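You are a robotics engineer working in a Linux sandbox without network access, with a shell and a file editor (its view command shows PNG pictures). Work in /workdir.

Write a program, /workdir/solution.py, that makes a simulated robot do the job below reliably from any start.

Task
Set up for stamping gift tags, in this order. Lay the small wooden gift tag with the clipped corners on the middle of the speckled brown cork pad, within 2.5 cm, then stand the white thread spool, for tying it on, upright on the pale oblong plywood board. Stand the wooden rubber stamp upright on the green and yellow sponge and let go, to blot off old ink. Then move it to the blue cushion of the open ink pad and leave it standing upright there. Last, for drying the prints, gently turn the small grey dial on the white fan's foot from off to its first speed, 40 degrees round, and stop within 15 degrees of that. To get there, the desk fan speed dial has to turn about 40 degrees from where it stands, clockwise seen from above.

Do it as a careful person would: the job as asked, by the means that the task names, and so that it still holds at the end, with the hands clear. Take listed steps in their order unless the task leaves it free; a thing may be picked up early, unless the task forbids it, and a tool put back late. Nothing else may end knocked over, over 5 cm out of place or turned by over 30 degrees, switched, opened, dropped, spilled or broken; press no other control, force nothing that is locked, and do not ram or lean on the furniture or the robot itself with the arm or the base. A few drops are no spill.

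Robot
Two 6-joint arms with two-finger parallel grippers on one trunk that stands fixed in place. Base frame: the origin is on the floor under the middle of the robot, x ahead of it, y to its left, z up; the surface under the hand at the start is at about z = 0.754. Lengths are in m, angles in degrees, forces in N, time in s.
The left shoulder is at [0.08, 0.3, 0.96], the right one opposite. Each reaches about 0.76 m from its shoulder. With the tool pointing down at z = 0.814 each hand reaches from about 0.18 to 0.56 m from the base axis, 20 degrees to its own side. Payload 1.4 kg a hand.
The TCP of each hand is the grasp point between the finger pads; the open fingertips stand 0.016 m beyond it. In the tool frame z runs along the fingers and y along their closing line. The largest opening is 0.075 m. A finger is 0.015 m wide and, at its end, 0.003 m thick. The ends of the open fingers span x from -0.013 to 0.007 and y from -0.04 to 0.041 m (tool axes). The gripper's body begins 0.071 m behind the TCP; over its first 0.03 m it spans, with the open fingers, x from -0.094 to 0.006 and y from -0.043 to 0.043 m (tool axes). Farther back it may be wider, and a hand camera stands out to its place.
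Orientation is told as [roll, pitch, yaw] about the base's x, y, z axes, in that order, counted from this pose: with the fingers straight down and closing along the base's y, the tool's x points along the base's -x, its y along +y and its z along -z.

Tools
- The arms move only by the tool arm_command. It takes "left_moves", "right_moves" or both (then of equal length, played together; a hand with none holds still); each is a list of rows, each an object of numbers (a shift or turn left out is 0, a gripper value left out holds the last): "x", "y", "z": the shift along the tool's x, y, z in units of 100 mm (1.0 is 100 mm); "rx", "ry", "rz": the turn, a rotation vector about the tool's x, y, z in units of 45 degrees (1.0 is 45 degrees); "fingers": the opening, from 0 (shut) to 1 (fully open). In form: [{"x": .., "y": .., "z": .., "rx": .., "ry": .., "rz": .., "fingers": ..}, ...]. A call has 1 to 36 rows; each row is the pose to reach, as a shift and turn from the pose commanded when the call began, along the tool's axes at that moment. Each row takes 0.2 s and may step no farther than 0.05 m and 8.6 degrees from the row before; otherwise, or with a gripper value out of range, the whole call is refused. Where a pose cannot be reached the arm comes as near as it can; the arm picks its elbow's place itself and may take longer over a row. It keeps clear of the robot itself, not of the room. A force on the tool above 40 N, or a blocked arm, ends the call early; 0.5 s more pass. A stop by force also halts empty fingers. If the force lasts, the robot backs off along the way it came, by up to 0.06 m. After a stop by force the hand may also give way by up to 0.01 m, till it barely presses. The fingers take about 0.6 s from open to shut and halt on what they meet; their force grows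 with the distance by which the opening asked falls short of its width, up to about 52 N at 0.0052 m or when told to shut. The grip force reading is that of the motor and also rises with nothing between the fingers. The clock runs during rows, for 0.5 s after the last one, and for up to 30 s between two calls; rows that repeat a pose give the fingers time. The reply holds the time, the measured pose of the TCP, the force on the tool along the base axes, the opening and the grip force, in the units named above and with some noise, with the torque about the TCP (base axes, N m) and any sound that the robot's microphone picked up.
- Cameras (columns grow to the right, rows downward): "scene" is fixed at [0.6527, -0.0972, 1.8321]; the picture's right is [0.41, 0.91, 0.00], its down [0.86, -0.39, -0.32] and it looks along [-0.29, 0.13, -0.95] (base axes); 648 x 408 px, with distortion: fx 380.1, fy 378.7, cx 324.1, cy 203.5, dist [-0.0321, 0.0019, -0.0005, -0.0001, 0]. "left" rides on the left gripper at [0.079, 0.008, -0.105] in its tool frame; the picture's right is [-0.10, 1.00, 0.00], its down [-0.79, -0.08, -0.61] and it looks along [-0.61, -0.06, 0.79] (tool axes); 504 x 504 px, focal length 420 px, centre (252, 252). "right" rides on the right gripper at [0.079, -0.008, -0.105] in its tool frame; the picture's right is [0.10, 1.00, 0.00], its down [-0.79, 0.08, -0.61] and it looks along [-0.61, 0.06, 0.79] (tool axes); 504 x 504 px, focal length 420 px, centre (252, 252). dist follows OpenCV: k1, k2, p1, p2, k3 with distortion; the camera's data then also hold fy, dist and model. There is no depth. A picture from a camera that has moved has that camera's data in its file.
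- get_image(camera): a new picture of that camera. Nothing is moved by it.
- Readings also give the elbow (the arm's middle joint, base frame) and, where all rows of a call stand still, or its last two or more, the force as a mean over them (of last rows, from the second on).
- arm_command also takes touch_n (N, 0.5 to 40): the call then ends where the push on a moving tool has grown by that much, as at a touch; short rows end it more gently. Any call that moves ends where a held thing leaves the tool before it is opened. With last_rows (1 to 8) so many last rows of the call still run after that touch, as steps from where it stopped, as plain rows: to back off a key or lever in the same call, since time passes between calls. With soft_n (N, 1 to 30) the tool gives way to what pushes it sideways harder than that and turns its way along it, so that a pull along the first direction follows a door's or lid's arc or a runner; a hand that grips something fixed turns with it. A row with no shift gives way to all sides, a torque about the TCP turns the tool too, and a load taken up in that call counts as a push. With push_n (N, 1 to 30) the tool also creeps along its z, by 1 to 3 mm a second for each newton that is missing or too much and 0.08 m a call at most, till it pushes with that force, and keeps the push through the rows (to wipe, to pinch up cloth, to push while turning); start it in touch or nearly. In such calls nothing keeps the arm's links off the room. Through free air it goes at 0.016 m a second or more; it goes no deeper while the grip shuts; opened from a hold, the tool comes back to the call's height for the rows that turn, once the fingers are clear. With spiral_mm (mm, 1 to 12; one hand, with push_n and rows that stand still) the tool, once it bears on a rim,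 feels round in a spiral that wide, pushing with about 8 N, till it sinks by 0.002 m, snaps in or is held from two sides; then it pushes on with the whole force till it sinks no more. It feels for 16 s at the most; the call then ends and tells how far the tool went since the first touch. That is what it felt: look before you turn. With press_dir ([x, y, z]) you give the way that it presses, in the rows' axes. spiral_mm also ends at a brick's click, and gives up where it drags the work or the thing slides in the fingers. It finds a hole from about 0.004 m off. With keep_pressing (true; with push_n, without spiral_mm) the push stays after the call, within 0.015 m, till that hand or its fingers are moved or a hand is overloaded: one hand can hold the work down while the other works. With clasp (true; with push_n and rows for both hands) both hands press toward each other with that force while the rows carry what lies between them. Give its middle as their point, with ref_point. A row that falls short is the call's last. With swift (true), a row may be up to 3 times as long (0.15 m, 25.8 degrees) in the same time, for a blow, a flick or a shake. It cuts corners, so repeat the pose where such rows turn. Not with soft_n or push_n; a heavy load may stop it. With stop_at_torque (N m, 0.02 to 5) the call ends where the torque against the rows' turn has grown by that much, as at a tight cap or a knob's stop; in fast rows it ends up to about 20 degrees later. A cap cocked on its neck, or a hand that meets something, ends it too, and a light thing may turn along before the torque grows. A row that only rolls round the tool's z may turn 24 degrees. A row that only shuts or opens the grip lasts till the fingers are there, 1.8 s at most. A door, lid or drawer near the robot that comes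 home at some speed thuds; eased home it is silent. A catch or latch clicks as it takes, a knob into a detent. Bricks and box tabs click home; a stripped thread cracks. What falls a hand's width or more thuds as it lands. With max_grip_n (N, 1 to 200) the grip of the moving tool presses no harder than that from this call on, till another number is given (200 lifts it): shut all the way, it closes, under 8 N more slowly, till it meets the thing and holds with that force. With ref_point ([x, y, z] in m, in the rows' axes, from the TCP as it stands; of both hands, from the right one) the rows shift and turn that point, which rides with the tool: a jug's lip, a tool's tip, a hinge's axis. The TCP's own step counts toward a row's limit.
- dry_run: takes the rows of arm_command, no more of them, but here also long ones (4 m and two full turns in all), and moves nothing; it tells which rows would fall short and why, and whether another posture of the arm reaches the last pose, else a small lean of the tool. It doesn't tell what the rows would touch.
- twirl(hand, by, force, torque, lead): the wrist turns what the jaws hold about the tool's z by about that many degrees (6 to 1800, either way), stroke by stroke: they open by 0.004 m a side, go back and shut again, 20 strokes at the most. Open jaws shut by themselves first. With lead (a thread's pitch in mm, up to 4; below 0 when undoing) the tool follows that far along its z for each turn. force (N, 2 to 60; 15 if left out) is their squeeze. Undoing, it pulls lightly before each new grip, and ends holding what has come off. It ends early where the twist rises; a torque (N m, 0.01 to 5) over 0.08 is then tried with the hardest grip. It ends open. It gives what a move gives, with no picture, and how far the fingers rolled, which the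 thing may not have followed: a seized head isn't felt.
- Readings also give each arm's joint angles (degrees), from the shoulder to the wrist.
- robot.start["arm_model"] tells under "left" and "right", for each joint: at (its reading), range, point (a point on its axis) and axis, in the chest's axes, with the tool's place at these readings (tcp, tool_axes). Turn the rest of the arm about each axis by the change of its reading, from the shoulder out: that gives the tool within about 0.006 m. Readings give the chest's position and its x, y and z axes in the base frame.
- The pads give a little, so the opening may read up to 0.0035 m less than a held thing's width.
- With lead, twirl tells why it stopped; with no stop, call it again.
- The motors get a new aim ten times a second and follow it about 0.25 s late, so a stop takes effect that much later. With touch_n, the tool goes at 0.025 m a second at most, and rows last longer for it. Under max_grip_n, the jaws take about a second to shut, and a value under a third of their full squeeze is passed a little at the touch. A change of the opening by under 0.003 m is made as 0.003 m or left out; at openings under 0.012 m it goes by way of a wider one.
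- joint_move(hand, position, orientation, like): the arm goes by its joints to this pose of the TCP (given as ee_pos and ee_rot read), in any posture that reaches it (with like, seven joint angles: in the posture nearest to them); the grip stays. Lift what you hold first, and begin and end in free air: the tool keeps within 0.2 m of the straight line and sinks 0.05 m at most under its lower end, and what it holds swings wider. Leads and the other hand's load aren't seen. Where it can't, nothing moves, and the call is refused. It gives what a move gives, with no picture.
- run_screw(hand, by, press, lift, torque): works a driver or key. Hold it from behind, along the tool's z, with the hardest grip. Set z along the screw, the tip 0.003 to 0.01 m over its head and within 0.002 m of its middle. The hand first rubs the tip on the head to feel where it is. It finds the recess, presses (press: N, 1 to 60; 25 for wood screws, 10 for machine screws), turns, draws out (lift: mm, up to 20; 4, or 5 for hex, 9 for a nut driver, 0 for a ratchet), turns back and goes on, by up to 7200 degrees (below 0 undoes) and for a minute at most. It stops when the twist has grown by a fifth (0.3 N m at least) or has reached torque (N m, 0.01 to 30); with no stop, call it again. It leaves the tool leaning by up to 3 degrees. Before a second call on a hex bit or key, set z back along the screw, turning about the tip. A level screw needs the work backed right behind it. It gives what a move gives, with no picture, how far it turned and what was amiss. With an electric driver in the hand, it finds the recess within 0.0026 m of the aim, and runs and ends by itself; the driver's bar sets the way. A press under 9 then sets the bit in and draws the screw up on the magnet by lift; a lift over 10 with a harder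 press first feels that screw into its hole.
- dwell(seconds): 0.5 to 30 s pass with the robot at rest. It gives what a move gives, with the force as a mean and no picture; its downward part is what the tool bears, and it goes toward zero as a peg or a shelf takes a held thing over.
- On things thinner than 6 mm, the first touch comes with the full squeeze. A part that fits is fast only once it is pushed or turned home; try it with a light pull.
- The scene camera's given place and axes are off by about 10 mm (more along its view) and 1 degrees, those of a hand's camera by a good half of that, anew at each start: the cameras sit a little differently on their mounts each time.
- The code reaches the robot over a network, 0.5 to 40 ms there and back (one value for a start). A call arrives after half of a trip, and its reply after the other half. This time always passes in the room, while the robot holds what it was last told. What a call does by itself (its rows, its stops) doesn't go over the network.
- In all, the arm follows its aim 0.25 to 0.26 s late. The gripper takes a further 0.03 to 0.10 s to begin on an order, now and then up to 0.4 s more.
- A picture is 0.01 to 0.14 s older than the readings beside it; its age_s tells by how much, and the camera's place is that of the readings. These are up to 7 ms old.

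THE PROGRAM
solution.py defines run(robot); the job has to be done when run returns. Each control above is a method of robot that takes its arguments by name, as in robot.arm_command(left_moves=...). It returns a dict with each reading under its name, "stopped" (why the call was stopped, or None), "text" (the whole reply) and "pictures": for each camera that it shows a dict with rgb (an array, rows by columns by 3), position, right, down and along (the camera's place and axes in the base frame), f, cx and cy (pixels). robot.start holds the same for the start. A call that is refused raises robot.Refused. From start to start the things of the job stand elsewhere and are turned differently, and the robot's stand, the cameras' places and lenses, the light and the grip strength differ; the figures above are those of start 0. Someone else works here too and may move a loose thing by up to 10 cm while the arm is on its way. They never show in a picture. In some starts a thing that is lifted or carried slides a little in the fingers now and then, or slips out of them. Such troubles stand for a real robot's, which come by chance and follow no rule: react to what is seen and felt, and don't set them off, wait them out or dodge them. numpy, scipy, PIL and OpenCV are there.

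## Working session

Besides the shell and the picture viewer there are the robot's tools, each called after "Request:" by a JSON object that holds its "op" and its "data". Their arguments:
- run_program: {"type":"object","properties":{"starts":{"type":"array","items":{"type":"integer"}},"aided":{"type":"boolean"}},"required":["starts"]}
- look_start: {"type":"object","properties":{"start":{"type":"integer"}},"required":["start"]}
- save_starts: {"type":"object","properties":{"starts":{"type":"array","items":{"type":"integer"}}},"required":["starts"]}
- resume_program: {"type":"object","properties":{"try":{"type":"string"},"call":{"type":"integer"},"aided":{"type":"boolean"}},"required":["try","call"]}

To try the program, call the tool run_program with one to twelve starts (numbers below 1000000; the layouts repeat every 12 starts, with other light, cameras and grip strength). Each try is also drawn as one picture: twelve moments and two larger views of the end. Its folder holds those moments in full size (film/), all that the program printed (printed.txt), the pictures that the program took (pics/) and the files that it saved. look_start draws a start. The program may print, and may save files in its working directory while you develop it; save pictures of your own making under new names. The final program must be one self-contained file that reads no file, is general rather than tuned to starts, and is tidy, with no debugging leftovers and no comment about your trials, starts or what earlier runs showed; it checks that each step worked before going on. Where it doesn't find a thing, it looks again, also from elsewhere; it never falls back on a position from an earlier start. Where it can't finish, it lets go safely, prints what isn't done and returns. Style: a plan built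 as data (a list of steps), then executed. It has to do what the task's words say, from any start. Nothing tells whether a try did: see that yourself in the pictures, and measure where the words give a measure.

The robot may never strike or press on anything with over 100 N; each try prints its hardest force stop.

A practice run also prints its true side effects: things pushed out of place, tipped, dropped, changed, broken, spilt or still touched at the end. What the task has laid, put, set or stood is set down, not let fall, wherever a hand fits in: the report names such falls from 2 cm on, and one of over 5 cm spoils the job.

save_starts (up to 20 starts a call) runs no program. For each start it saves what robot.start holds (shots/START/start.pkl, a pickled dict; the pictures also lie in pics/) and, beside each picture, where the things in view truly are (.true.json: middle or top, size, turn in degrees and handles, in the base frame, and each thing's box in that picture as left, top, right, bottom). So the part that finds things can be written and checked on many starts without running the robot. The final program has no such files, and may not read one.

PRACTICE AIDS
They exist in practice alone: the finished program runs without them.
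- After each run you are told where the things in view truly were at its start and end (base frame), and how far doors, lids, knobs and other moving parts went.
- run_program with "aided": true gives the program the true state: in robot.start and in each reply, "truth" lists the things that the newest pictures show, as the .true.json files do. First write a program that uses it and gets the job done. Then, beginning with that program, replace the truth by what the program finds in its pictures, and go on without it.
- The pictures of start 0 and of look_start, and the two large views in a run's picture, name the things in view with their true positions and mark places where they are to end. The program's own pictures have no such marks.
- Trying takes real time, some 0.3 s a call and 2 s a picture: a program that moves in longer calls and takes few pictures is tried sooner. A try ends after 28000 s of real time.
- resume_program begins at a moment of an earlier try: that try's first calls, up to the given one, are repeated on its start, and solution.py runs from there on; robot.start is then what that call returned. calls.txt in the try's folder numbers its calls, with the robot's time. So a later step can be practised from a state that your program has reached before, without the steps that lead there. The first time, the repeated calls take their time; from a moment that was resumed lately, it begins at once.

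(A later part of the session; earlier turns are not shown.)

View /workdir/v/a.png

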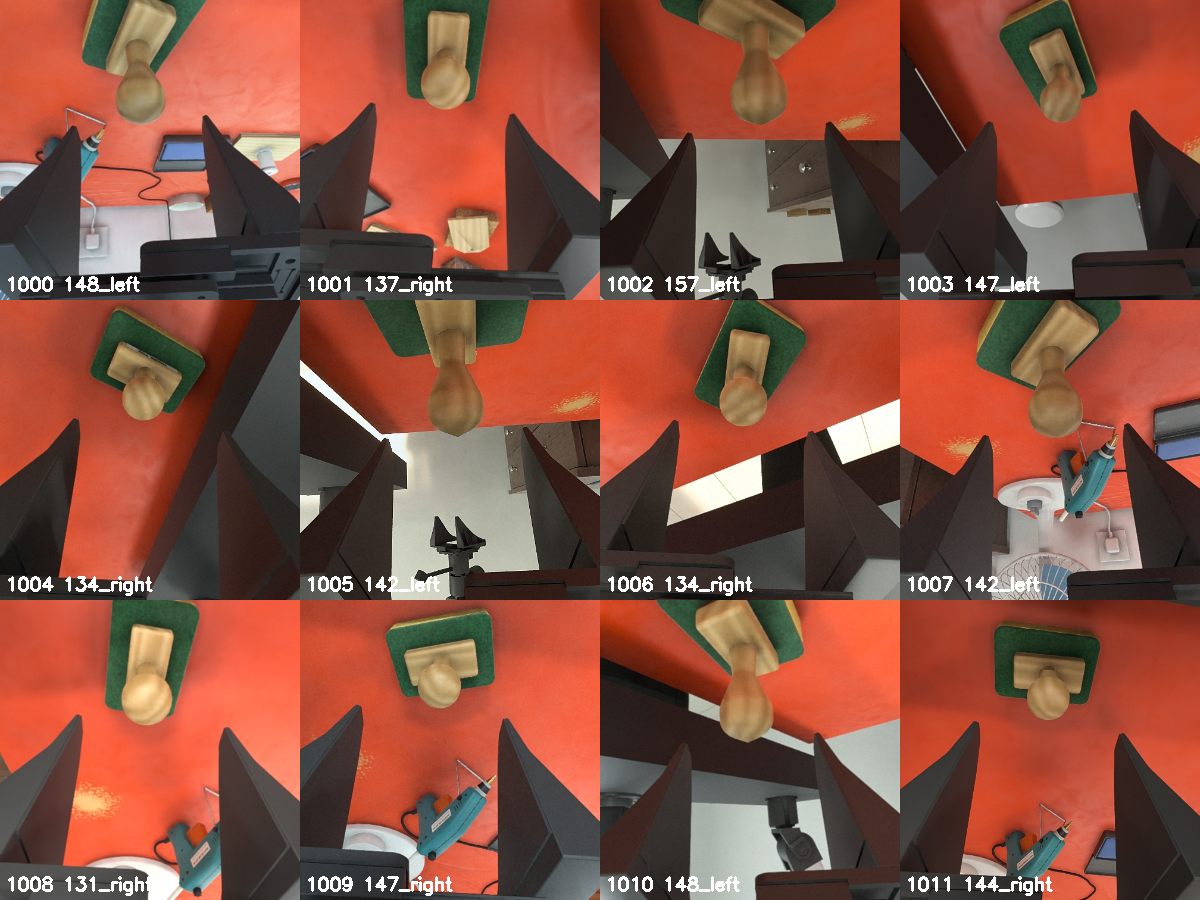

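Request:
{"op": "run_program", "data": {"starts": [24600,37213,48158,51303,66016,77777]}}

```text
start 24600: the program ran to its end; ended at 337 s after 204 calls; force stops 0; side effects: none; picture: runs/041_start24600/film.png
truly, at the start (base frame, m): plywood gift tag middle [0.442, 0.158, 0.762], turned -90.0 degrees; cork pad middle [0.407, 0.273, 0.769], turned -99.0 degrees; thread spool middle [0.267, 0.217, 0.781], turned -157.0 degrees; plywood base board middle [0.637, 0.373, 0.764], turned 75.0 degrees; rubber stamp middle [0.269, -0.205, 0.799], turned -136.0 degrees; sponge middle [0.279, -0.114, 0.776]; ink top [0.705, 0.174, 0.774], turned 117.0 degrees; desk fan speed dial middle [0.665, -0.18, 0.807], turned to 0.0 degrees (shut 0.0, open 120.0); ice-cream stick middle [0.519, 0.455, 0.806], turned -65.0 degrees; rough wood block middle [0.512, 0.478, 0.782], turned -77.0 degrees; hot glue gun middle [0.515, -0.054, 0.81], turned 142.0 degrees; ink pad middle [0.673, 0.158, 0.768], turned 117.0 degrees; desk fan vanes middle [0.693, -0.18, 1.025], turned to 0.0 degrees (shut 0.0, open 180.0); desk fan middle [0.735, -0.18, 0.959], turned -90.0 degrees; marker pen middle [0.745, 0.29, 0.769], turned -104.0 degrees; pin tin middle [0.775, 0.47, 0.768], turned -90.0 degrees
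truly, at the end (base frame, m): plywood gift tag middle [0.407, 0.275, 0.78], turned -99.0 degrees; cork pad middle [0.412, 0.271, 0.769], turned -98.0 degrees; thread spool middle [0.638, 0.374, 0.79], turned -38.0 degrees; plywood base board middle [0.638, 0.373, 0.764], turned 75.0 degrees; rubber stamp middle [0.702, 0.176, 0.813], turned -63.0 degrees; sponge middle [0.278, -0.113, 0.776]; ink top [0.708, 0.173, 0.774], turned 117.0 degrees; desk fan speed dial middle [0.665, -0.18, 0.807], turned to 42.7 degrees (shut 0.0, open 120.0); rough wood block middle [0.512, 0.478, 0.782], turned -77.0 degrees; ice-cream stick middle [0.519, 0.455, 0.806], turned -65.0 degrees
truly, parts that move: desk fan speed dial turns from 0 (shut) to 120 (open) degrees: 0 at the start, 0 to 42.7 on the way, 42.7 at the end; desk fan vanes turns from 0 (shut) to 180 (open) degrees: 0 at the start, 0 to 33197.9 on the way, 33197.9 at the end; glue gun switch slides from 0 (shut) to 8 (open) mm: 0 at the start, 0 to 0 on the way, 0 at the end; glue gun trigger slides from 0 (shut) to 12 (open) mm: -0 at the start, -0 to -0 on the way, -0 at the end
Done: put the gift tag on the cork pad.
Done: put the thread spool on the plywood board.
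Done: put the rubber stamp on the sponge.
Done: put the rubber stamp on the ink cushion.
Done: turn the speed dial by 40 degrees.

start 37213: the program ran to its end; ended at 336 s after 206 calls; force stops 0; side effects: none; picture: runs/041_start37213/film.png
truly, at the start (base frame, m): plywood gift tag middle [0.417, 0.131, 0.762], turned -90.0 degrees; cork pad middle [0.436, 0.242, 0.769], turned 4.0 degrees; thread spool middle [0.216, 0.165, 0.781], turned 107.0 degrees; plywood base board middle [0.638, 0.303, 0.764], turned 102.0 degrees; rubber stamp middle [0.4, -0.272, 0.799], turned -131.0 degrees; sponge middle [0.318, -0.083, 0.776]; ink top [0.64, 0.158, 0.774], turned 163.0 degrees; desk fan speed dial middle [0.665, -0.18, 0.807], turned to 0.0 degrees (shut 0.0, open 120.0); ice-cream stick middle [0.519, 0.455, 0.806], turned -65.0 degrees; rough wood block middle [0.512, 0.478, 0.782], turned -77.0 degrees; hot glue gun middle [0.515, -0.054, 0.81], turned 142.0 degrees; ink pad middle [0.63, 0.123, 0.768], turned 163.0 degrees; desk fan vanes middle [0.693, -0.18, 1.025], turned to 0.0 degrees (shut 0.0, open 180.0); desk fan middle [0.735, -0.18, 0.959], turned -90.0 degrees; marker pen middle [0.745, 0.29, 0.769], turned -104.0 degrees; art brush middle [0.68, -0.56, 0.865], turned -80.0 degrees
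truly, at the end (base frame, m): plywood gift tag middle [0.438, 0.242, 0.78], turned 4.0 degrees; cork pad middle [0.436, 0.242, 0.769], turned 4.0 degrees; thread spool middle [0.638, 0.305, 0.79], turned -162.0 degrees; plywood base board middle [0.638, 0.303, 0.764], turned 102.0 degrees; rubber stamp middle [0.636, 0.162, 0.813], turned 163.0 degrees; sponge middle [0.317, -0.082, 0.776]; ink top [0.64, 0.158, 0.774], turned 163.0 degrees; desk fan speed dial middle [0.665, -0.18, 0.807], turned to 44.0 degrees (shut 0.0, open 120.0); rough wood block middle [0.512, 0.478, 0.782], turned -77.0 degrees; ice-cream stick middle [0.519, 0.455, 0.806], turned -65.0 degrees; art brush middle [0.68, -0.56, 0.865], turned -80.0 degrees
truly, parts that move: desk fan speed dial turns from 0 (shut) to 120 (open) degrees: 0 at the start, 0 to 44 on the way, 44 at the end; desk fan vanes turns from 0 (shut) to 180 (open) degrees: 0 at the start, 0 to 34765.1 on the way, 34765.1 at the end; glue gun trigger slides from 0 (shut) to 12 (open) mm: -0 at the start, -0 to -0 on the way, -0 at the end; glue gun switch slides from 0 (shut) to 8 (open) mm: 0 at the start, 0 to 0 on the way, 0 at the end
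Done: put the gift tag on the cork pad.
Done: put the thread spool on the plywood board.
Done: put the rubber stamp on the sponge.
Done: put the rubber stamp on the ink cushion.
Done: turn the speed dial by 40 degrees.

start 48158: the program ran to its end; ended at 321 s after 195 calls; force stops 0; side effects: none; picture: runs/041_start48158/film.png
truly, at the start (base frame, m): plywood gift tag middle [0.454, 0.093, 0.762], turned -90.0 degrees; cork pad middle [0.413, 0.2, 0.769], turned 67.0 degrees; thread spool middle [0.264, 0.178, 0.781], turned 34.0 degrees; plywood base board middle [0.584, 0.312, 0.764], turned -16.0 degrees; rubber stamp middle [0.409, -0.193, 0.799], turned 100.0 degrees; sponge middle [0.276, 0.05, 0.776]; ink top [0.625, 0.116, 0.774], turned -3.0 degrees; desk fan speed dial middle [0.665, -0.18, 0.807], turned to 0.0 degrees (shut 0.0, open 120.0); ice-cream stick middle [0.519, 0.455, 0.806], turned -65.0 degrees; rough wood block middle [0.512, 0.478, 0.782], turned -77.0 degrees; hot glue gun middle [0.515, -0.054, 0.81], turned 142.0 degrees; ink pad middle [0.627, 0.152, 0.768], turned -3.0 degrees; desk fan vanes middle [0.693, -0.18, 1.025], turned to 0.0 degrees (shut 0.0, open 180.0); desk fan middle [0.735, -0.18, 0.959], turned -90.0 degrees; marker pen middle [0.745, 0.29, 0.769], turned -104.0 degrees; art brush middle [0.68, -0.56, 0.865], turned -80.0 degrees
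truly, at the end (base frame, m): plywood gift tag middle [0.412, 0.199, 0.78], turned -114.0 degrees; cork pad middle [0.416, 0.199, 0.769], turned 66.0 degrees; thread spool middle [0.584, 0.313, 0.79], turned -25.0 degrees; plywood base board middle [0.584, 0.312, 0.764], turned -16.0 degrees; rubber stamp middle [0.623, 0.117, 0.813], turned 177.0 degrees; sponge middle [0.276, 0.05, 0.776]; ink top [0.626, 0.116, 0.774], turned -3.0 degrees; desk fan speed dial middle [0.665, -0.18, 0.807], turned to 43.0 degrees (shut 0.0, open 120.0); rough wood block middle [0.512, 0.478, 0.782], turned -77.0 degrees; ice-cream stick middle [0.519, 0.455, 0.806], turned -65.0 degrees; art brush middle [0.68, -0.56, 0.865], turned -80.0 degrees
truly, parts that move: desk fan speed dial turns from 0 (shut) to 120 (open) degrees: 0 at the start, 0 to 43 on the way, 43 at the end; desk fan vanes turns from 0 (shut) to 180 (open) degrees: 0 at the start, 0 to 35826.8 on the way, 35826.8 at the end; glue gun trigger slides from 0 (shut) to 12 (open) mm: -0 at the start, -0 to -0 on the way, -0 at the end; glue gun switch slides from 0 (shut) to 8 (open) mm: 0 at the start, 0 to 0 on the way, 0 at the end
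Done: put the gift tag on the cork pad.
Done: put the thread spool on the plywood board.
Done: put the rubber stamp on the sponge.
Done: put the rubber stamp on the ink cushion.
Done: turn the speed dial by 40 degrees.

start 51303: the program ran to its end; ended at 323 s after 203 calls; force stops 0; side effects: none; picture: runs/041_start51303/film.png
truly, at the start (base frame, m): plywood gift tag middle [0.411, 0.097, 0.762], turned -90.0 degrees; cork pad middle [0.45, 0.293, 0.769], turned 51.0 degrees; thread spool middle [0.355, 0.298, 0.781], turned -55.0 degrees; plywood base board middle [0.636, 0.356, 0.764], turned 86.0 degrees; rubber stamp middle [0.338, -0.234, 0.799], turned -175.0 degrees; sponge middle [0.236, -0.067, 0.776]; ink top [0.55, 0.124, 0.774], turned -91.0 degrees; desk fan speed dial middle [0.665, -0.18, 0.807], turned to 0.0 degrees (shut 0.0, open 120.0); ice-cream stick middle [0.519, 0.455, 0.806], turned -65.0 degrees; rough wood block middle [0.512, 0.478, 0.782], turned -77.0 degrees; ink pad middle [0.586, 0.123, 0.768], turned -91.0 degrees; hot glue gun middle [0.515, -0.054, 0.81], turned 142.0 degrees; desk fan vanes middle [0.693, -0.18, 1.025], turned to 0.0 degrees (shut 0.0, open 180.0); desk fan middle [0.735, -0.18, 0.959], turned -90.0 degrees; marker pen middle [0.745, 0.29, 0.769], turned -104.0 degrees; pin tin middle [0.775, 0.47, 0.768], turned -90.0 degrees
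truly, at the end (base frame, m): plywood gift tag middle [0.454, 0.294, 0.78], turned 50.0 degrees; cork pad middle [0.45, 0.293, 0.769], turned 51.0 degrees; thread spool middle [0.642, 0.358, 0.79], turned -77.0 degrees; plywood base board middle [0.636, 0.356, 0.764], turned 86.0 degrees; rubber stamp middle [0.549, 0.123, 0.813], turned 80.0 degrees; sponge middle [0.236, -0.066, 0.776]; ink top [0.55, 0.124, 0.774], turned -91.0 degrees; desk fan speed dial middle [0.665, -0.18, 0.807], turned to 43.3 degrees (shut 0.0, open 120.0); rough wood block middle [0.512, 0.478, 0.782], turned -77.0 degrees; ice-cream stick middle [0.519, 0.455, 0.806], turned -65.0 degrees
truly, parts that move: desk fan speed dial turns from 0 (shut) to 120 (open) degrees: 0 at the start, 0 to 43.3 on the way, 43.3 at the end; desk fan vanes turns from 0 (shut) to 180 (open) degrees: 0 at the start, 0 to 33931 on the way, 33931 at the end; glue gun switch slides from 0 (shut) to 8 (open) mm: 0 at the start, 0 to 0 on the way, 0 at the end; glue gun trigger slides from 0 (shut) to 12 (open) mm: -0 at the start, -0 to -0 on the way, -0 at the end
Done: put the gift tag on the cork pad.
Done: put the thread spool on the plywood board.
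Done: put the rubber stamp on the sponge.
Done: put the rubber stamp on the ink cushion.
Done: turn the speed dial by 40 degrees.

start 66016: the program ran to its end; ended at 309 s after 194 calls; force stops 0; side effects: none; picture: runs/041_start66016/film.png
truly, at the start (base frame, m): plywood gift tag middle [0.454, 0.106, 0.762], turned -90.0 degrees; cork pad middle [0.391, 0.315, 0.769], turned 136.0 degrees; thread spool middle [0.288, 0.291, 0.781], turned -99.0 degrees; plywood base board middle [0.57, 0.273, 0.764], turned -92.0 degrees; rubber stamp middle [0.436, -0.181, 0.799], turned -20.0 degrees; sponge middle [0.322, 0.03, 0.776]; ink top [0.564, 0.14, 0.774], turned -90.0 degrees; desk fan speed dial middle [0.665, -0.18, 0.807], turned to 0.0 degrees (shut 0.0, open 120.0); ice-cream stick middle [0.519, 0.455, 0.806], turned -65.0 degrees; rough wood block middle [0.512, 0.478, 0.782], turned -77.0 degrees; glue gun switch middle [0.535, -0.069, 0.862], slid to 0.0 (shut 0.0, open 0.008); ink pad middle [0.6, 0.14, 0.768], turned -90.0 degrees; hot glue gun middle [0.515, -0.054, 0.81], turned 142.0 degrees; glue gun trigger middle [0.521, -0.058, 0.799], slid to -0.0 (shut 0.0, open 0.012); desk fan vanes middle [0.693, -0.18, 1.025], turned to 0.0 degrees (shut 0.0, open 180.0); desk fan middle [0.735, -0.18, 0.959], turned -90.0 degrees
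truly, at the end (base frame, m): plywood gift tag middle [0.388, 0.316, 0.78], turned -43.0 degrees; cork pad middle [0.395, 0.319, 0.769], turned 137.0 degrees; thread spool middle [0.57, 0.273, 0.79], turned -102.0 degrees; plywood base board middle [0.57, 0.273, 0.764], turned -92.0 degrees; rubber stamp middle [0.563, 0.141, 0.813], turned -89.0 degrees; sponge middle [0.322, 0.03, 0.776]; ink top [0.564, 0.14, 0.774], turned -90.0 degrees; desk fan speed dial middle [0.665, -0.18, 0.807], turned to 43.2 degrees (shut 0.0, open 120.0); ice-cream stick middle [0.519, 0.455, 0.806], turned -65.0 degrees; rough wood block middle [0.512, 0.478, 0.782], turned -77.0 degrees; art brush middle [0.68, -0.56, 0.865], turned -80.0 degrees
truly, parts that move: desk fan speed dial turns from 0 (shut) to 120 (open) degrees: 0 at the start, 0 to 43.2 on the way, 43.2 at the end; glue gun switch slides from 0 (shut) to 8 (open) mm: 0 at the start, 0 to 0 on the way, 0 at the end; glue gun trigger slides from 0 (shut) to 12 (open) mm: -0 at the start, -0 to -0 on the way, -0 at the end; desk fan vanes turns from 0 (shut) to 180 (open) degrees: 0 at the start, 0 to 35776.2 on the way, 35776.2 at the end
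Done: put the gift tag on the cork pad.
Done: put the thread spool on the plywood board.
Done: put the rubber stamp on the sponge.
Done: put the rubber stamp on the ink cushion.
Done: turn the speed dial by 40 degrees.

start 77777: the program ran to its end; ended at 316 s after 190 calls; force stops 0; side effects: none; picture: runs/041_start77777/film.png
truly, at the start (base frame, m): plywood gift tag middle [0.431, 0.083, 0.762], turned -90.0 degrees; cork pad middle [0.43, 0.283, 0.769], turned -136.0 degrees; thread spool middle [0.337, 0.231, 0.781], turned 71.0 degrees; plywood base board middle [0.578, 0.261, 0.764], turned 112.0 degrees; rubber stamp middle [0.36, -0.231, 0.799], turned -174.0 degrees; sponge middle [0.296, 0.009, 0.776]; ink top [0.552, 0.057, 0.774], turned -2.0 degrees; desk fan speed dial middle [0.665, -0.23, 0.807], turned to 0.0 degrees (shut 0.0, open 120.0); ice-cream stick middle [0.519, 0.405, 0.806], turned -65.0 degrees; drawing pin middle [0.516, 0.44, 0.81], turned -70.0 degrees; rough wood block middle [0.512, 0.428, 0.782], turned -77.0 degrees; hot glue gun middle [0.515, -0.104, 0.81], turned 142.0 degrees; glue gun trigger middle [0.521, -0.108, 0.799], slid to -0.0 (shut 0.0, open 0.012); ink pad middle [0.553, 0.093, 0.768], turned -2.0 degrees; desk fan vanes middle [0.693, -0.23, 1.025], turned to 0.0 degrees (shut 0.0, open 180.0); desk fan middle [0.735, -0.23, 0.959], turned -90.0 degrees
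truly, at the end (base frame, m): plywood gift tag middle [0.431, 0.281, 0.78], turned -116.0 degrees; cork pad middle [0.429, 0.283, 0.769], turned -136.0 degrees; thread spool middle [0.577, 0.264, 0.79], turned 175.0 degrees; plywood base board middle [0.578, 0.261, 0.764], turned 112.0 degrees; rubber stamp middle [0.551, 0.056, 0.813], turned 178.0 degrees; sponge middle [0.295, 0.01, 0.776]; ink top [0.552, 0.057, 0.774], turned -2.0 degrees; desk fan speed dial middle [0.665, -0.23, 0.807], turned to 42.5 degrees (shut 0.0, open 120.0); rough wood block middle [0.512, 0.428, 0.782], turned -77.0 degrees; ice-cream stick middle [0.519, 0.405, 0.806], turned -65.0 degrees; chequered paper vanes middle [0.53, 0.815, 0.769], its own corners [[0.421, 0.866, 0.765], [0.479, 0.706, 0.764], [0.536, 0.812, 0.765], [0.581, 0.924, 0.764]], 79% lying open; chequered pinwheel hub middle [0.53, 0.815, 0.763], turned to 0.0 degrees (shut 0.0, open 360.0)
truly, parts that move: desk fan speed dial turns from 0 (shut) to 120 (open) degrees: 0 at the start, 0 to 42.5 on the way, 42.5 at the end; glue gun trigger slides from 0 (shut) to 12 (open) mm: -0 at the start, -0 to -0 on the way, -0 at the end; desk fan vanes turns from 0 (shut) to 180 (open) degrees: 0 at the start, 0 to 35574 on the way, 35574 at the end; chequered pinwheel hub turns from 0 (shut) to 360 (open) degrees: 0 at the start, 0 to 0 on the way, 0 at the end; glue gun switch slides from 0 (shut) to 8 (open) mm: 0 at the start, 0 to 0 on the way, 0 at the end
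Done: put the gift tag on the cork pad.
Done: put the thread spool on the plywood board.
Done: put the rubber stamp on the sponge.
Done: put the rubber stamp on the ink cushion.
Done: turn the speed dial by 40 degrees.
```

Request:
{"op": "run_program", "data": {"starts": [120006,240007,360008,480009,600010,720011]}}

```text
start 120006: the program ran to its end; ended at 372 s after 230 calls; force stops 0; side effects: none; picture: runs/042_start120006/film.png
truly, at the start (base frame, m): plywood gift tag middle [0.406, 0.052, 0.762], turned -90.0 degrees; cork pad middle [0.417, 0.272, 0.769], turned -149.0 degrees; thread spool middle [0.375, 0.179, 0.781], turned 91.0 degrees; plywood base board middle [0.63, 0.251, 0.764], turned 92.0 degrees; rubber stamp middle [0.31, -0.153, 0.799], turned 66.0 degrees; sponge middle [0.26, -0.01, 0.776]; ink top [0.558, 0.031, 0.774], turned -8.0 degrees; desk fan speed dial middle [0.665, -0.23, 0.807], turned to 0.0 degrees (shut 0.0, open 120.0); ice-cream stick middle [0.519, 0.405, 0.806], turned -65.0 degrees; rough wood block middle [0.512, 0.428, 0.782], turned -77.0 degrees; hot glue gun middle [0.515, -0.104, 0.81], turned 142.0 degrees; glue gun trigger middle [0.521, -0.108, 0.799], slid to -0.0 (shut 0.0, open 0.012); ink pad middle [0.563, 0.067, 0.768], turned -8.0 degrees; desk fan vanes middle [0.693, -0.23, 1.025], turned to 0.0 degrees (shut 0.0, open 180.0); desk fan middle [0.735, -0.23, 0.959], turned -90.0 degrees; marker pen middle [0.745, 0.24, 0.769], turned -104.0 degrees
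truly, at the end (base frame, m): plywood gift tag middle [0.473, 0.204, 0.78], turned 42.0 degrees; cork pad middle [0.471, 0.199, 0.769], turned -149.0 degrees; thread spool middle [0.628, 0.252, 0.79], turned 101.0 degrees; plywood base board middle [0.63, 0.251, 0.764], turned 92.0 degrees; rubber stamp middle [0.557, 0.031, 0.813], turned 170.0 degrees; sponge middle [0.258, -0.009, 0.776]; ink top [0.557, 0.031, 0.774], turned -8.0 degrees; desk fan speed dial middle [0.665, -0.23, 0.807], turned to 43.2 degrees (shut 0.0, open 120.0); rough wood block middle [0.512, 0.428, 0.782], turned -77.0 degrees; ice-cream stick middle [0.519, 0.405, 0.806], turned -65.0 degrees; chequered paper vanes middle [0.53, 0.815, 0.769], its own corners [[0.421, 0.866, 0.765], [0.479, 0.706, 0.764], [0.536, 0.812, 0.765], [0.581, 0.924, 0.764]], 79% lying open; chequered pinwheel hub middle [0.53, 0.815, 0.763], turned to 0.0 degrees (shut 0.0, open 360.0); art brush middle [0.68, -0.61, 0.865], turned -80.0 degrees
truly, parts that move: desk fan speed dial turns from 0 (shut) to 120 (open) degrees: 0 at the start, 0 to 43.2 on the way, 43.2 at the end; glue gun trigger slides from 0 (shut) to 12 (open) mm: -0 at the start, -0 to -0 on the way, -0 at the end; desk fan vanes turns from 0 (shut) to 180 (open) degrees: 0 at the start, 0 to 37874.1 on the way, 37874.1 at the end; chequered pinwheel hub turns from 0 (shut) to 360 (open) degrees: 0 at the start, 0 to 0 on the way, 0 at the end; glue gun switch slides from 0 (shut) to 8 (open) mm: 0 at the start, 0 to 0 on the way, 0 at the end
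Done: put the gift tag on the cork pad.
Done: put the thread spool on the plywood board.
Done: put the rubber stamp on the sponge.
Done: put the rubber stamp on the ink cushion.
Done: turn the speed dial by 40 degrees.

start 240007: the program ran to its end; ended at 323 s after 203 calls; force stops 0; side effects: none; picture: runs/042_start240007/film.png
truly, at the start (base frame, m): plywood gift tag middle [0.408, 0.111, 0.762], turned -90.0 degrees; cork pad middle [0.495, 0.305, 0.769], turned -97.0 degrees; thread spool middle [0.375, 0.249, 0.781], turned 153.0 degrees; plywood base board middle [0.64, 0.301, 0.764], turned 2.0 degrees; rubber stamp middle [0.362, -0.235, 0.799], turned -49.0 degrees; sponge middle [0.29, -0.021, 0.776]; ink top [0.522, 0.108, 0.774], turned -1.0 degrees; desk fan speed dial middle [0.665, -0.18, 0.807], turned to 0.0 degrees (shut 0.0, open 120.0); ice-cream stick middle [0.519, 0.455, 0.806], turned -65.0 degrees; rough wood block middle [0.512, 0.478, 0.782], turned -77.0 degrees; ink pad middle [0.523, 0.144, 0.768], turned -1.0 degrees; hot glue gun middle [0.515, -0.054, 0.81], turned 142.0 degrees; desk fan vanes middle [0.693, -0.18, 1.025], turned to 0.0 degrees (shut 0.0, open 180.0); desk fan middle [0.735, -0.18, 0.959], turned -90.0 degrees; marker pen middle [0.745, 0.29, 0.769], turned -104.0 degrees; pin tin middle [0.775, 0.47, 0.768], turned -90.0 degrees
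truly, at the end (base frame, m): plywood gift tag middle [0.49, 0.306, 0.78], turned -97.0 degrees; cork pad middle [0.492, 0.306, 0.769], turned -97.0 degrees; thread spool middle [0.64, 0.302, 0.79], turned -176.0 degrees; plywood base board middle [0.64, 0.301, 0.764], turned 2.0 degrees; rubber stamp middle [0.523, 0.108, 0.813], turned -180.0 degrees; sponge middle [0.29, -0.021, 0.776]; ink top [0.522, 0.108, 0.774], turned -1.0 degrees; desk fan speed dial middle [0.665, -0.18, 0.807], turned to 43.2 degrees (shut 0.0, open 120.0); ice-cream stick middle [0.519, 0.455, 0.806], turned -65.0 degrees; rough wood block middle [0.512, 0.478, 0.782], turned -77.0 degrees; chequered paper vanes middle [0.53, 0.865, 0.769], its own corners [[0.421, 0.916, 0.765], [0.479, 0.756, 0.764], [0.536, 0.862, 0.765], [0.581, 0.974, 0.764]], 79% lying open
truly, parts that move: desk fan speed dial turns from 0 (shut) to 120 (open) degrees: 0 at the start, 0 to 43.2 on the way, 43.2 at the end; desk fan vanes turns from 0 (shut) to 180 (open) degrees: 0 at the start, 0 to 32363.7 on the way, 32363.7 at the end; glue gun trigger slides from 0 (shut) to 12 (open) mm: -0 at the start, -0 to -0 on the way, -0 at the end; glue gun switch slides from 0 (shut) to 8 (open) mm: 0 at the start, 0 to 0 on the way, 0 at the end
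Done: put the gift tag on the cork pad.
Done: put the thread spool on the plywood board.
Done: put the rubber stamp on the sponge.
Done: put the rubber stamp on the ink cushion.
Done: turn the speed dial by 40 degrees.

start 360008: the program ran to its end; ended at 327 s after 197 calls; force stops 0; side effects: none; picture: runs/042_start360008/film.png
truly, at the start (base frame, m): plywood gift tag middle [0.431, 0.106, 0.762], turned -90.0 degrees; cork pad middle [0.418, 0.305, 0.769], turned 157.0 degrees; thread spool middle [0.365, 0.138, 0.781], turned 77.0 degrees; plywood base board middle [0.561, 0.315, 0.764], turned -179.0 degrees; rubber stamp middle [0.417, -0.249, 0.799], turned -57.0 degrees; sponge middle [0.237, -0.028, 0.776]; ink top [0.585, 0.157, 0.774], turned -111.0 degrees; desk fan speed dial middle [0.665, -0.18, 0.807], turned to 0.0 degrees (shut 0.0, open 120.0); ice-cream stick middle [0.519, 0.455, 0.806], turned -65.0 degrees; rough wood block middle [0.512, 0.478, 0.782], turned -77.0 degrees; ink pad middle [0.619, 0.144, 0.768], turned -111.0 degrees; hot glue gun middle [0.515, -0.054, 0.81], turned 142.0 degrees; desk fan vanes middle [0.693, -0.18, 1.025], turned to 0.0 degrees (shut 0.0, open 180.0); desk fan middle [0.735, -0.18, 0.959], turned -90.0 degrees; marker pen middle [0.745, 0.29, 0.769], turned -104.0 degrees; art brush middle [0.68, -0.56, 0.865], turned -80.0 degrees
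truly, at the end (base frame, m): plywood gift tag middle [0.42, 0.311, 0.78], turned -21.0 degrees; cork pad middle [0.419, 0.31, 0.769], turned 157.0 degrees; thread spool middle [0.561, 0.313, 0.79], turned 108.0 degrees; plywood base board middle [0.561, 0.315, 0.764], turned -179.0 degrees; rubber stamp middle [0.586, 0.158, 0.813], turned -111.0 degrees; sponge middle [0.237, -0.028, 0.776]; ink top [0.585, 0.157, 0.774], turned -111.0 degrees; desk fan speed dial middle [0.665, -0.18, 0.807], turned to 42.7 degrees (shut 0.0, open 120.0); ice-cream stick middle [0.519, 0.455, 0.806], turned -65.0 degrees; rough wood block middle [0.512, 0.478, 0.782], turned -77.0 degrees; art brush middle [0.68, -0.56, 0.865], turned -80.0 degrees
truly, parts that move: desk fan speed dial turns from 0 (shut) to 120 (open) degrees: 0 at the start, 0 to 42.7 on the way, 42.7 at the end; desk fan vanes turns from 0 (shut) to 180 (open) degrees: 0 at the start, 0 to 33779.3 on the way, 33779.3 at the end; glue gun switch slides from 0 (shut) to 8 (open) mm: 0 at the start, 0 to 0 on the way, 0 at the end; glue gun trigger slides from 0 (shut) to 12 (open) mm: -0 at the start, -0 to -0 on the way, -0 at the end
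Done: put the gift tag on the cork pad.
Done: put the thread spool on the plywood board.
Done: put the rubber stamp on the sponge.
Done: put the rubber stamp on the ink cushion.
Done: turn the speed dial by 40 degrees.

start 480009: the program ran to its end; ended at 296 s after 186 calls; force stops 0; side effects: none; picture: runs/042_start480009/film.png
truly, at the start (base frame, m): plywood gift tag middle [0.476, 0.137, 0.762], turned -90.0 degrees; cork pad middle [0.446, 0.32, 0.769], turned -85.0 degrees; thread spool middle [0.369, 0.186, 0.781], turned 32.0 degrees; plywood base board middle [0.584, 0.295, 0.764], turned 141.0 degrees; rubber stamp middle [0.294, -0.066, 0.799], turned 173.0 degrees; sponge middle [0.289, 0.031, 0.776]; ink top [0.599, 0.108, 0.775], turned -75.0 degrees; desk fan speed dial middle [0.665, -0.18, 0.807], turned to 0.0 degrees (shut 0.0, open 120.0); ice-cream stick middle [0.519, 0.455, 0.806], turned -65.0 degrees; rough wood block middle [0.512, 0.478, 0.782], turned -77.0 degrees; hot glue gun middle [0.515, -0.054, 0.81], turned 142.0 degrees; ink pad middle [0.634, 0.117, 0.771], turned -75.0 degrees; desk fan vanes middle [0.693, -0.18, 1.025], turned to 0.0 degrees (shut 0.0, open 180.0); desk fan middle [0.735, -0.18, 0.959], turned -90.0 degrees; marker pen middle [0.745, 0.29, 0.769], turned -104.0 degrees; art brush middle [0.68, -0.56, 0.865], turned -80.0 degrees
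truly, at the end (base frame, m): plywood gift tag middle [0.446, 0.321, 0.78], turned -84.0 degrees; cork pad middle [0.443, 0.32, 0.769], turned -85.0 degrees; thread spool middle [0.583, 0.291, 0.79], turned -9.0 degrees; plywood base board middle [0.584, 0.295, 0.764], turned 141.0 degrees; rubber stamp middle [0.596, 0.116, 0.814], turned -75.0 degrees; sponge middle [0.289, 0.031, 0.776]; ink top [0.599, 0.108, 0.775], turned -75.0 degrees; desk fan speed dial middle [0.665, -0.18, 0.807], turned to 42.9 degrees (shut 0.0, open 120.0); ice-cream stick middle [0.519, 0.455, 0.806], turned -65.0 degrees; rough wood block middle [0.512, 0.478, 0.782], turned -77.0 degrees; art brush middle [0.68, -0.56, 0.865], turned -80.0 degrees
truly, parts that move: desk fan speed dial turns from 0 (shut) to 120 (open) degrees: 0 at the start, 0 to 42.9 on the way, 42.9 at the end; desk fan vanes turns from 0 (shut) to 180 (open) degrees: 0 at the start, 0 to 36837.8 on the way, 36837.8 at the end; glue gun switch slides from 0 (shut) to 8 (open) mm: 0 at the start, 0 to 0 on the way, 0 at the end; glue gun trigger slides from 0 (shut) to 12 (open) mm: -0 at the start, -0 to -0 on the way, -0 at the end
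Done: put the gift tag on the cork pad.
Done: put the thread spool on the plywood board.
Done: put the rubber stamp on the sponge.
Done: put the rubber stamp on the ink cushion.
Done: turn the speed dial by 40 degrees.

start 600010: the program ran to its end; ended at 333 s after 199 calls; force stops 0; side effects: none; picture: runs/042_start600010/film.png
truly, at the start (base frame, m): plywood gift tag middle [0.507, 0.093, 0.762], turned -90.0 degrees; cork pad middle [0.478, 0.26, 0.769], turned 125.0 degrees; thread spool middle [0.28, 0.125, 0.781], turned 34.0 degrees; plywood base board middle [0.662, 0.262, 0.764], turned 160.0 degrees; rubber stamp middle [0.338, -0.194, 0.799], turned 85.0 degrees; sponge middle [0.307, -0.036, 0.776]; ink top [0.754, 0.079, 0.778], turned 71.0 degrees; desk fan speed dial middle [0.715, -0.23, 0.807], turned to 0.0 degrees (shut 0.0, open 120.0); ice-cream stick middle [0.569, 0.405, 0.806], turned -65.0 degrees; rough wood block middle [0.562, 0.428, 0.782], turned -77.0 degrees; hot glue gun middle [0.563, -0.089, 0.81], turned 162.0 degrees; desk fan vanes middle [0.743, -0.23, 1.025], turned to 0.0 degrees (shut 0.0, open 180.0); desk fan middle [0.785, -0.23, 0.959], turned -90.0 degrees; ink pad middle [0.72, 0.09, 0.772], turned 71.0 degrees; marker pen middle [0.795, 0.24, 0.769], turned -104.0 degrees
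truly, at the end (base frame, m): plywood gift tag middle [0.476, 0.26, 0.78], turned -53.0 degrees; cork pad middle [0.476, 0.259, 0.769], turned 126.0 degrees; thread spool middle [0.668, 0.268, 0.79], turned -176.0 degrees; plywood base board middle [0.662, 0.262, 0.764], turned 160.0 degrees; rubber stamp middle [0.758, 0.082, 0.817], turned -109.0 degrees; sponge middle [0.307, -0.036, 0.776]; ink top [0.758, 0.079, 0.778], turned 70.0 degrees; desk fan speed dial middle [0.715, -0.23, 0.807], turned to 41.7 degrees (shut 0.0, open 120.0); rough wood block middle [0.562, 0.428, 0.782], turned -77.0 degrees; ice-cream stick middle [0.569, 0.405, 0.806], turned -65.0 degrees
truly, parts that move: desk fan speed dial turns from 0 (shut) to 120 (open) degrees: 0 at the start, 0 to 41.7 on the way, 41.7 at the end; desk fan vanes turns from 0 (shut) to 180 (open) degrees: 0 at the start, 0 to 35397.1 on the way, 35397.1 at the end; glue gun switch slides from 0 (shut) to 8 (open) mm: 0 at the start, 0 to 0 on the way, 0 at the end; glue gun trigger slides from 0 (shut) to 12 (open) mm: -0 at the start, -0 to -0 on the way, -0 at the end
Done: put the gift tag on the cork pad.
Done: put the thread spool on the plywood board.
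Done: put the rubber stamp on the sponge.
Done: put the rubber stamp on the ink cushion.
Done: turn the speed dial by 40 degrees.

start 720011: the program ran to its end; ended at 342 s after 201 calls; force stops 0; side effects: none; picture: runs/042_start720011/film.png
truly, at the start (base frame, m): plywood gift tag middle [0.409, 0.138, 0.762], turned -90.0 degrees; cork pad middle [0.432, 0.291, 0.769], turned -173.0 degrees; thread spool middle [0.335, 0.27, 0.781], turned -138.0 degrees; plywood base board middle [0.564, 0.273, 0.764], turned 92.0 degrees; rubber stamp middle [0.349, -0.172, 0.799], turned 108.0 degrees; sponge middle [0.309, -0.043, 0.776]; ink top [0.576, 0.105, 0.774], turned 92.0 degrees; desk fan speed dial middle [0.665, -0.18, 0.807], turned to 0.0 degrees (shut 0.0, open 120.0); ice-cream stick middle [0.519, 0.455, 0.806], turned -65.0 degrees; rough wood block middle [0.512, 0.478, 0.782], turned -77.0 degrees; ink pad middle [0.54, 0.104, 0.768], turned 92.0 degrees; hot glue gun middle [0.515, -0.054, 0.81], turned 142.0 degrees; desk fan vanes middle [0.693, -0.18, 1.025], turned to 0.0 degrees (shut 0.0, open 180.0); desk fan middle [0.735, -0.18, 0.959], turned -90.0 degrees; marker pen middle [0.745, 0.29, 0.769], turned -104.0 degrees; art brush middle [0.68, -0.56, 0.865], turned -80.0 degrees
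truly, at the end (base frame, m): plywood gift tag middle [0.432, 0.296, 0.78], turned 97.0 degrees; cork pad middle [0.437, 0.292, 0.769], turned -172.0 degrees; thread spool middle [0.563, 0.272, 0.79], turned 115.0 degrees; plywood base board middle [0.564, 0.273, 0.764], turned 92.0 degrees; rubber stamp middle [0.58, 0.108, 0.813], turned -87.0 degrees; sponge middle [0.309, -0.043, 0.776]; ink top [0.576, 0.105, 0.774], turned 92.0 degrees; desk fan speed dial middle [0.665, -0.18, 0.807], turned to 43.0 degrees (shut 0.0, open 120.0); ice-cream stick middle [0.519, 0.455, 0.806], turned -65.0 degrees; rough wood block middle [0.512, 0.478, 0.782], turned -77.0 degrees; art brush middle [0.68, -0.56, 0.865], turned -80.0 degrees; chequered paper vanes middle [0.53, 0.865, 0.769], its own corners [[0.421, 0.916, 0.765], [0.479, 0.756, 0.764], [0.536, 0.862, 0.765], [0.581, 0.974, 0.764]], 79% lying open
truly, parts that move: desk fan speed dial turns from 0 (shut) to 120 (open) degrees: 0 at the start, 0 to 43 on the way, 43 at the end; desk fan vanes turns from 0 (shut) to 180 (open) degrees: 0 at the start, 0 to 34638.7 on the way, 34638.7 at the end; glue gun switch slides from 0 (shut) to 8 (open) mm: 0 at the start, 0 to 0 on the way, 0 at the end; glue gun trigger slides from 0 (shut) to 12 (open) mm: -0 at the start, -0 to -0 on the way, -0 at the end; chequered pinwheel hub turns from 0 (shut) to 360 (open) degrees: 0 at the start, 0 to 0 on the way, 0 at the end
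Done: put the gift tag on the cork pad.
Done: put the thread spool on the plywood board.
Done: put the rubber stamp on the sponge.
Done: put the rubber stamp on the ink cushion.
Done: turn the speed dial by 40 degrees.
```

```bash
cd /workdir && python3 dev/spongeshots.py 041 042 && python3 - <<'EOF'
import cv2, glob, numpy as np
a = cv2.imread('/workdir/v/a.png'); cv2.imwrite('/workdir/v/b.png', cv2.resize(a, None, fx=.75, fy=.75, interpolation=cv2.INTER_AREA))
ps = sorted(glob.glob('/workdir/runs/042_start120006/pics/*.png'))
ps = [p for p in ps if not p.endswith('right.png') and not p.endswith('000_left.png')][1:13]
t = []
for p in ps:
    im = cv2.resize(cv2.imread(p), (280, 250), interpolation=cv2.INTER_AREA); cv2.putText(im, p.split('/')[-1][:-4], (5, 240), 0, .6, (255, 255, 255), 2); t.append(im)
cv2.imwrite('/workdir/v/a.png', np.vstack([np.hstack(t[i:i + 4]) for i in range(0, 12, 4)]))
EOF
md5sum solution.py runs/042_start720011/solution.py runs/039_start1000/solution.py
```

```text
b25421cb9b9db46b4f52d994e2afc340  solution.py
b25421cb9b9db46b4f52d994e2afc340  runs/042_start720011/solution.py
b25421cb9b9db46b4f52d994e2afc340  runs/039_start1000/solution.py
```

View /workdir/v/a.png

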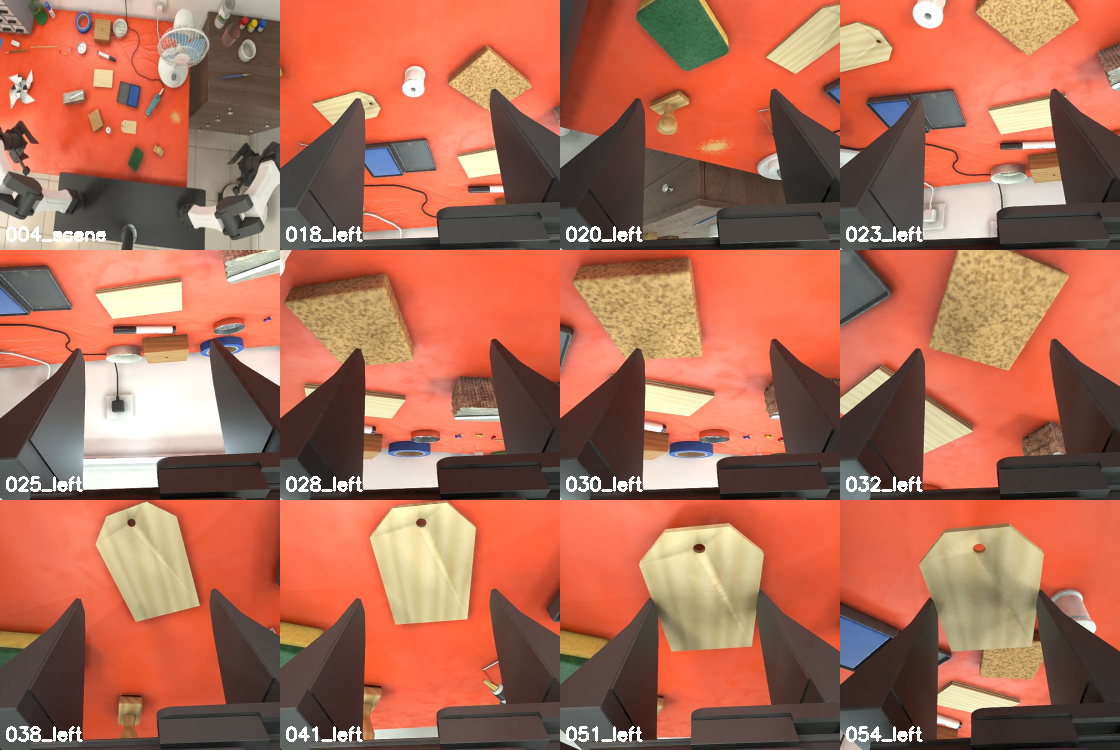

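View /workdir/v/b.png

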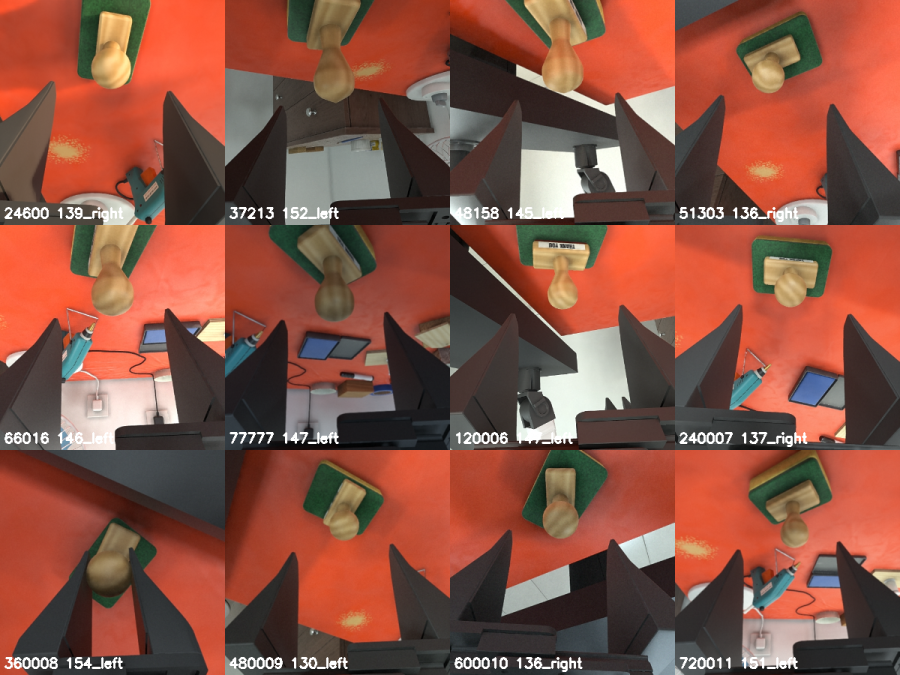

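```bash
cd /workdir && python3 - <<'EOF'
import cv2, glob, numpy as np
ps = sorted(glob.glob('/workdir/runs/042_start360008/pics/*.png'))
k = [p.endswith('154_left.png') for p in ps].index(True)
t = []
for p in ps[k - 6:k + 2]:
    im = cv2.resize(cv2.imread(p), (240, 240), interpolation=cv2.INTER_AREA); cv2.putText(im, p.split('/')[-1][:-4], (5, 230), 0, .6, (255, 255, 255), 2); t.append(im)
cv2.imwrite('/workdir/v/a.png', np.vstack([np.hstack(t[:4]), np.hstack(t[4:])]))
EOF
rm -rf __pycache__; md5sum solution.py
```

```text
b25421cb9b9db46b4f52d994e2afc340  solution.py
```

View /workdir/v/a.png

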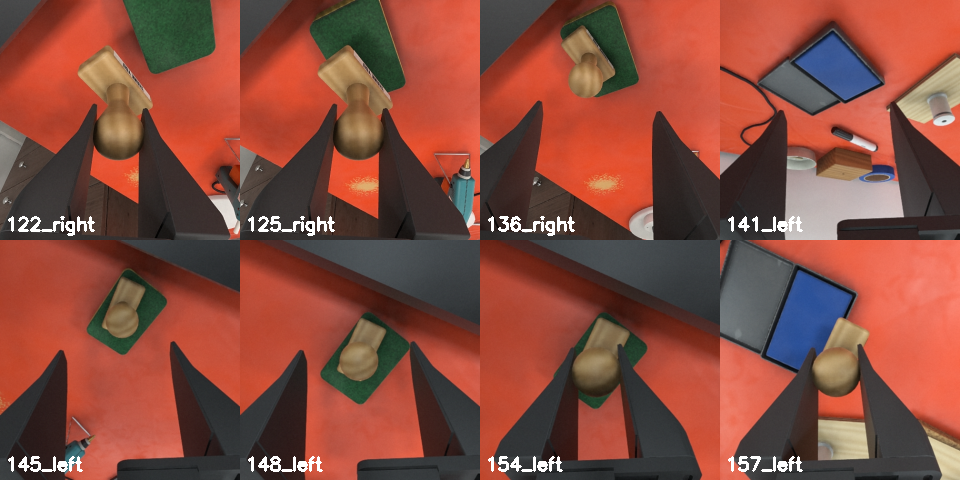

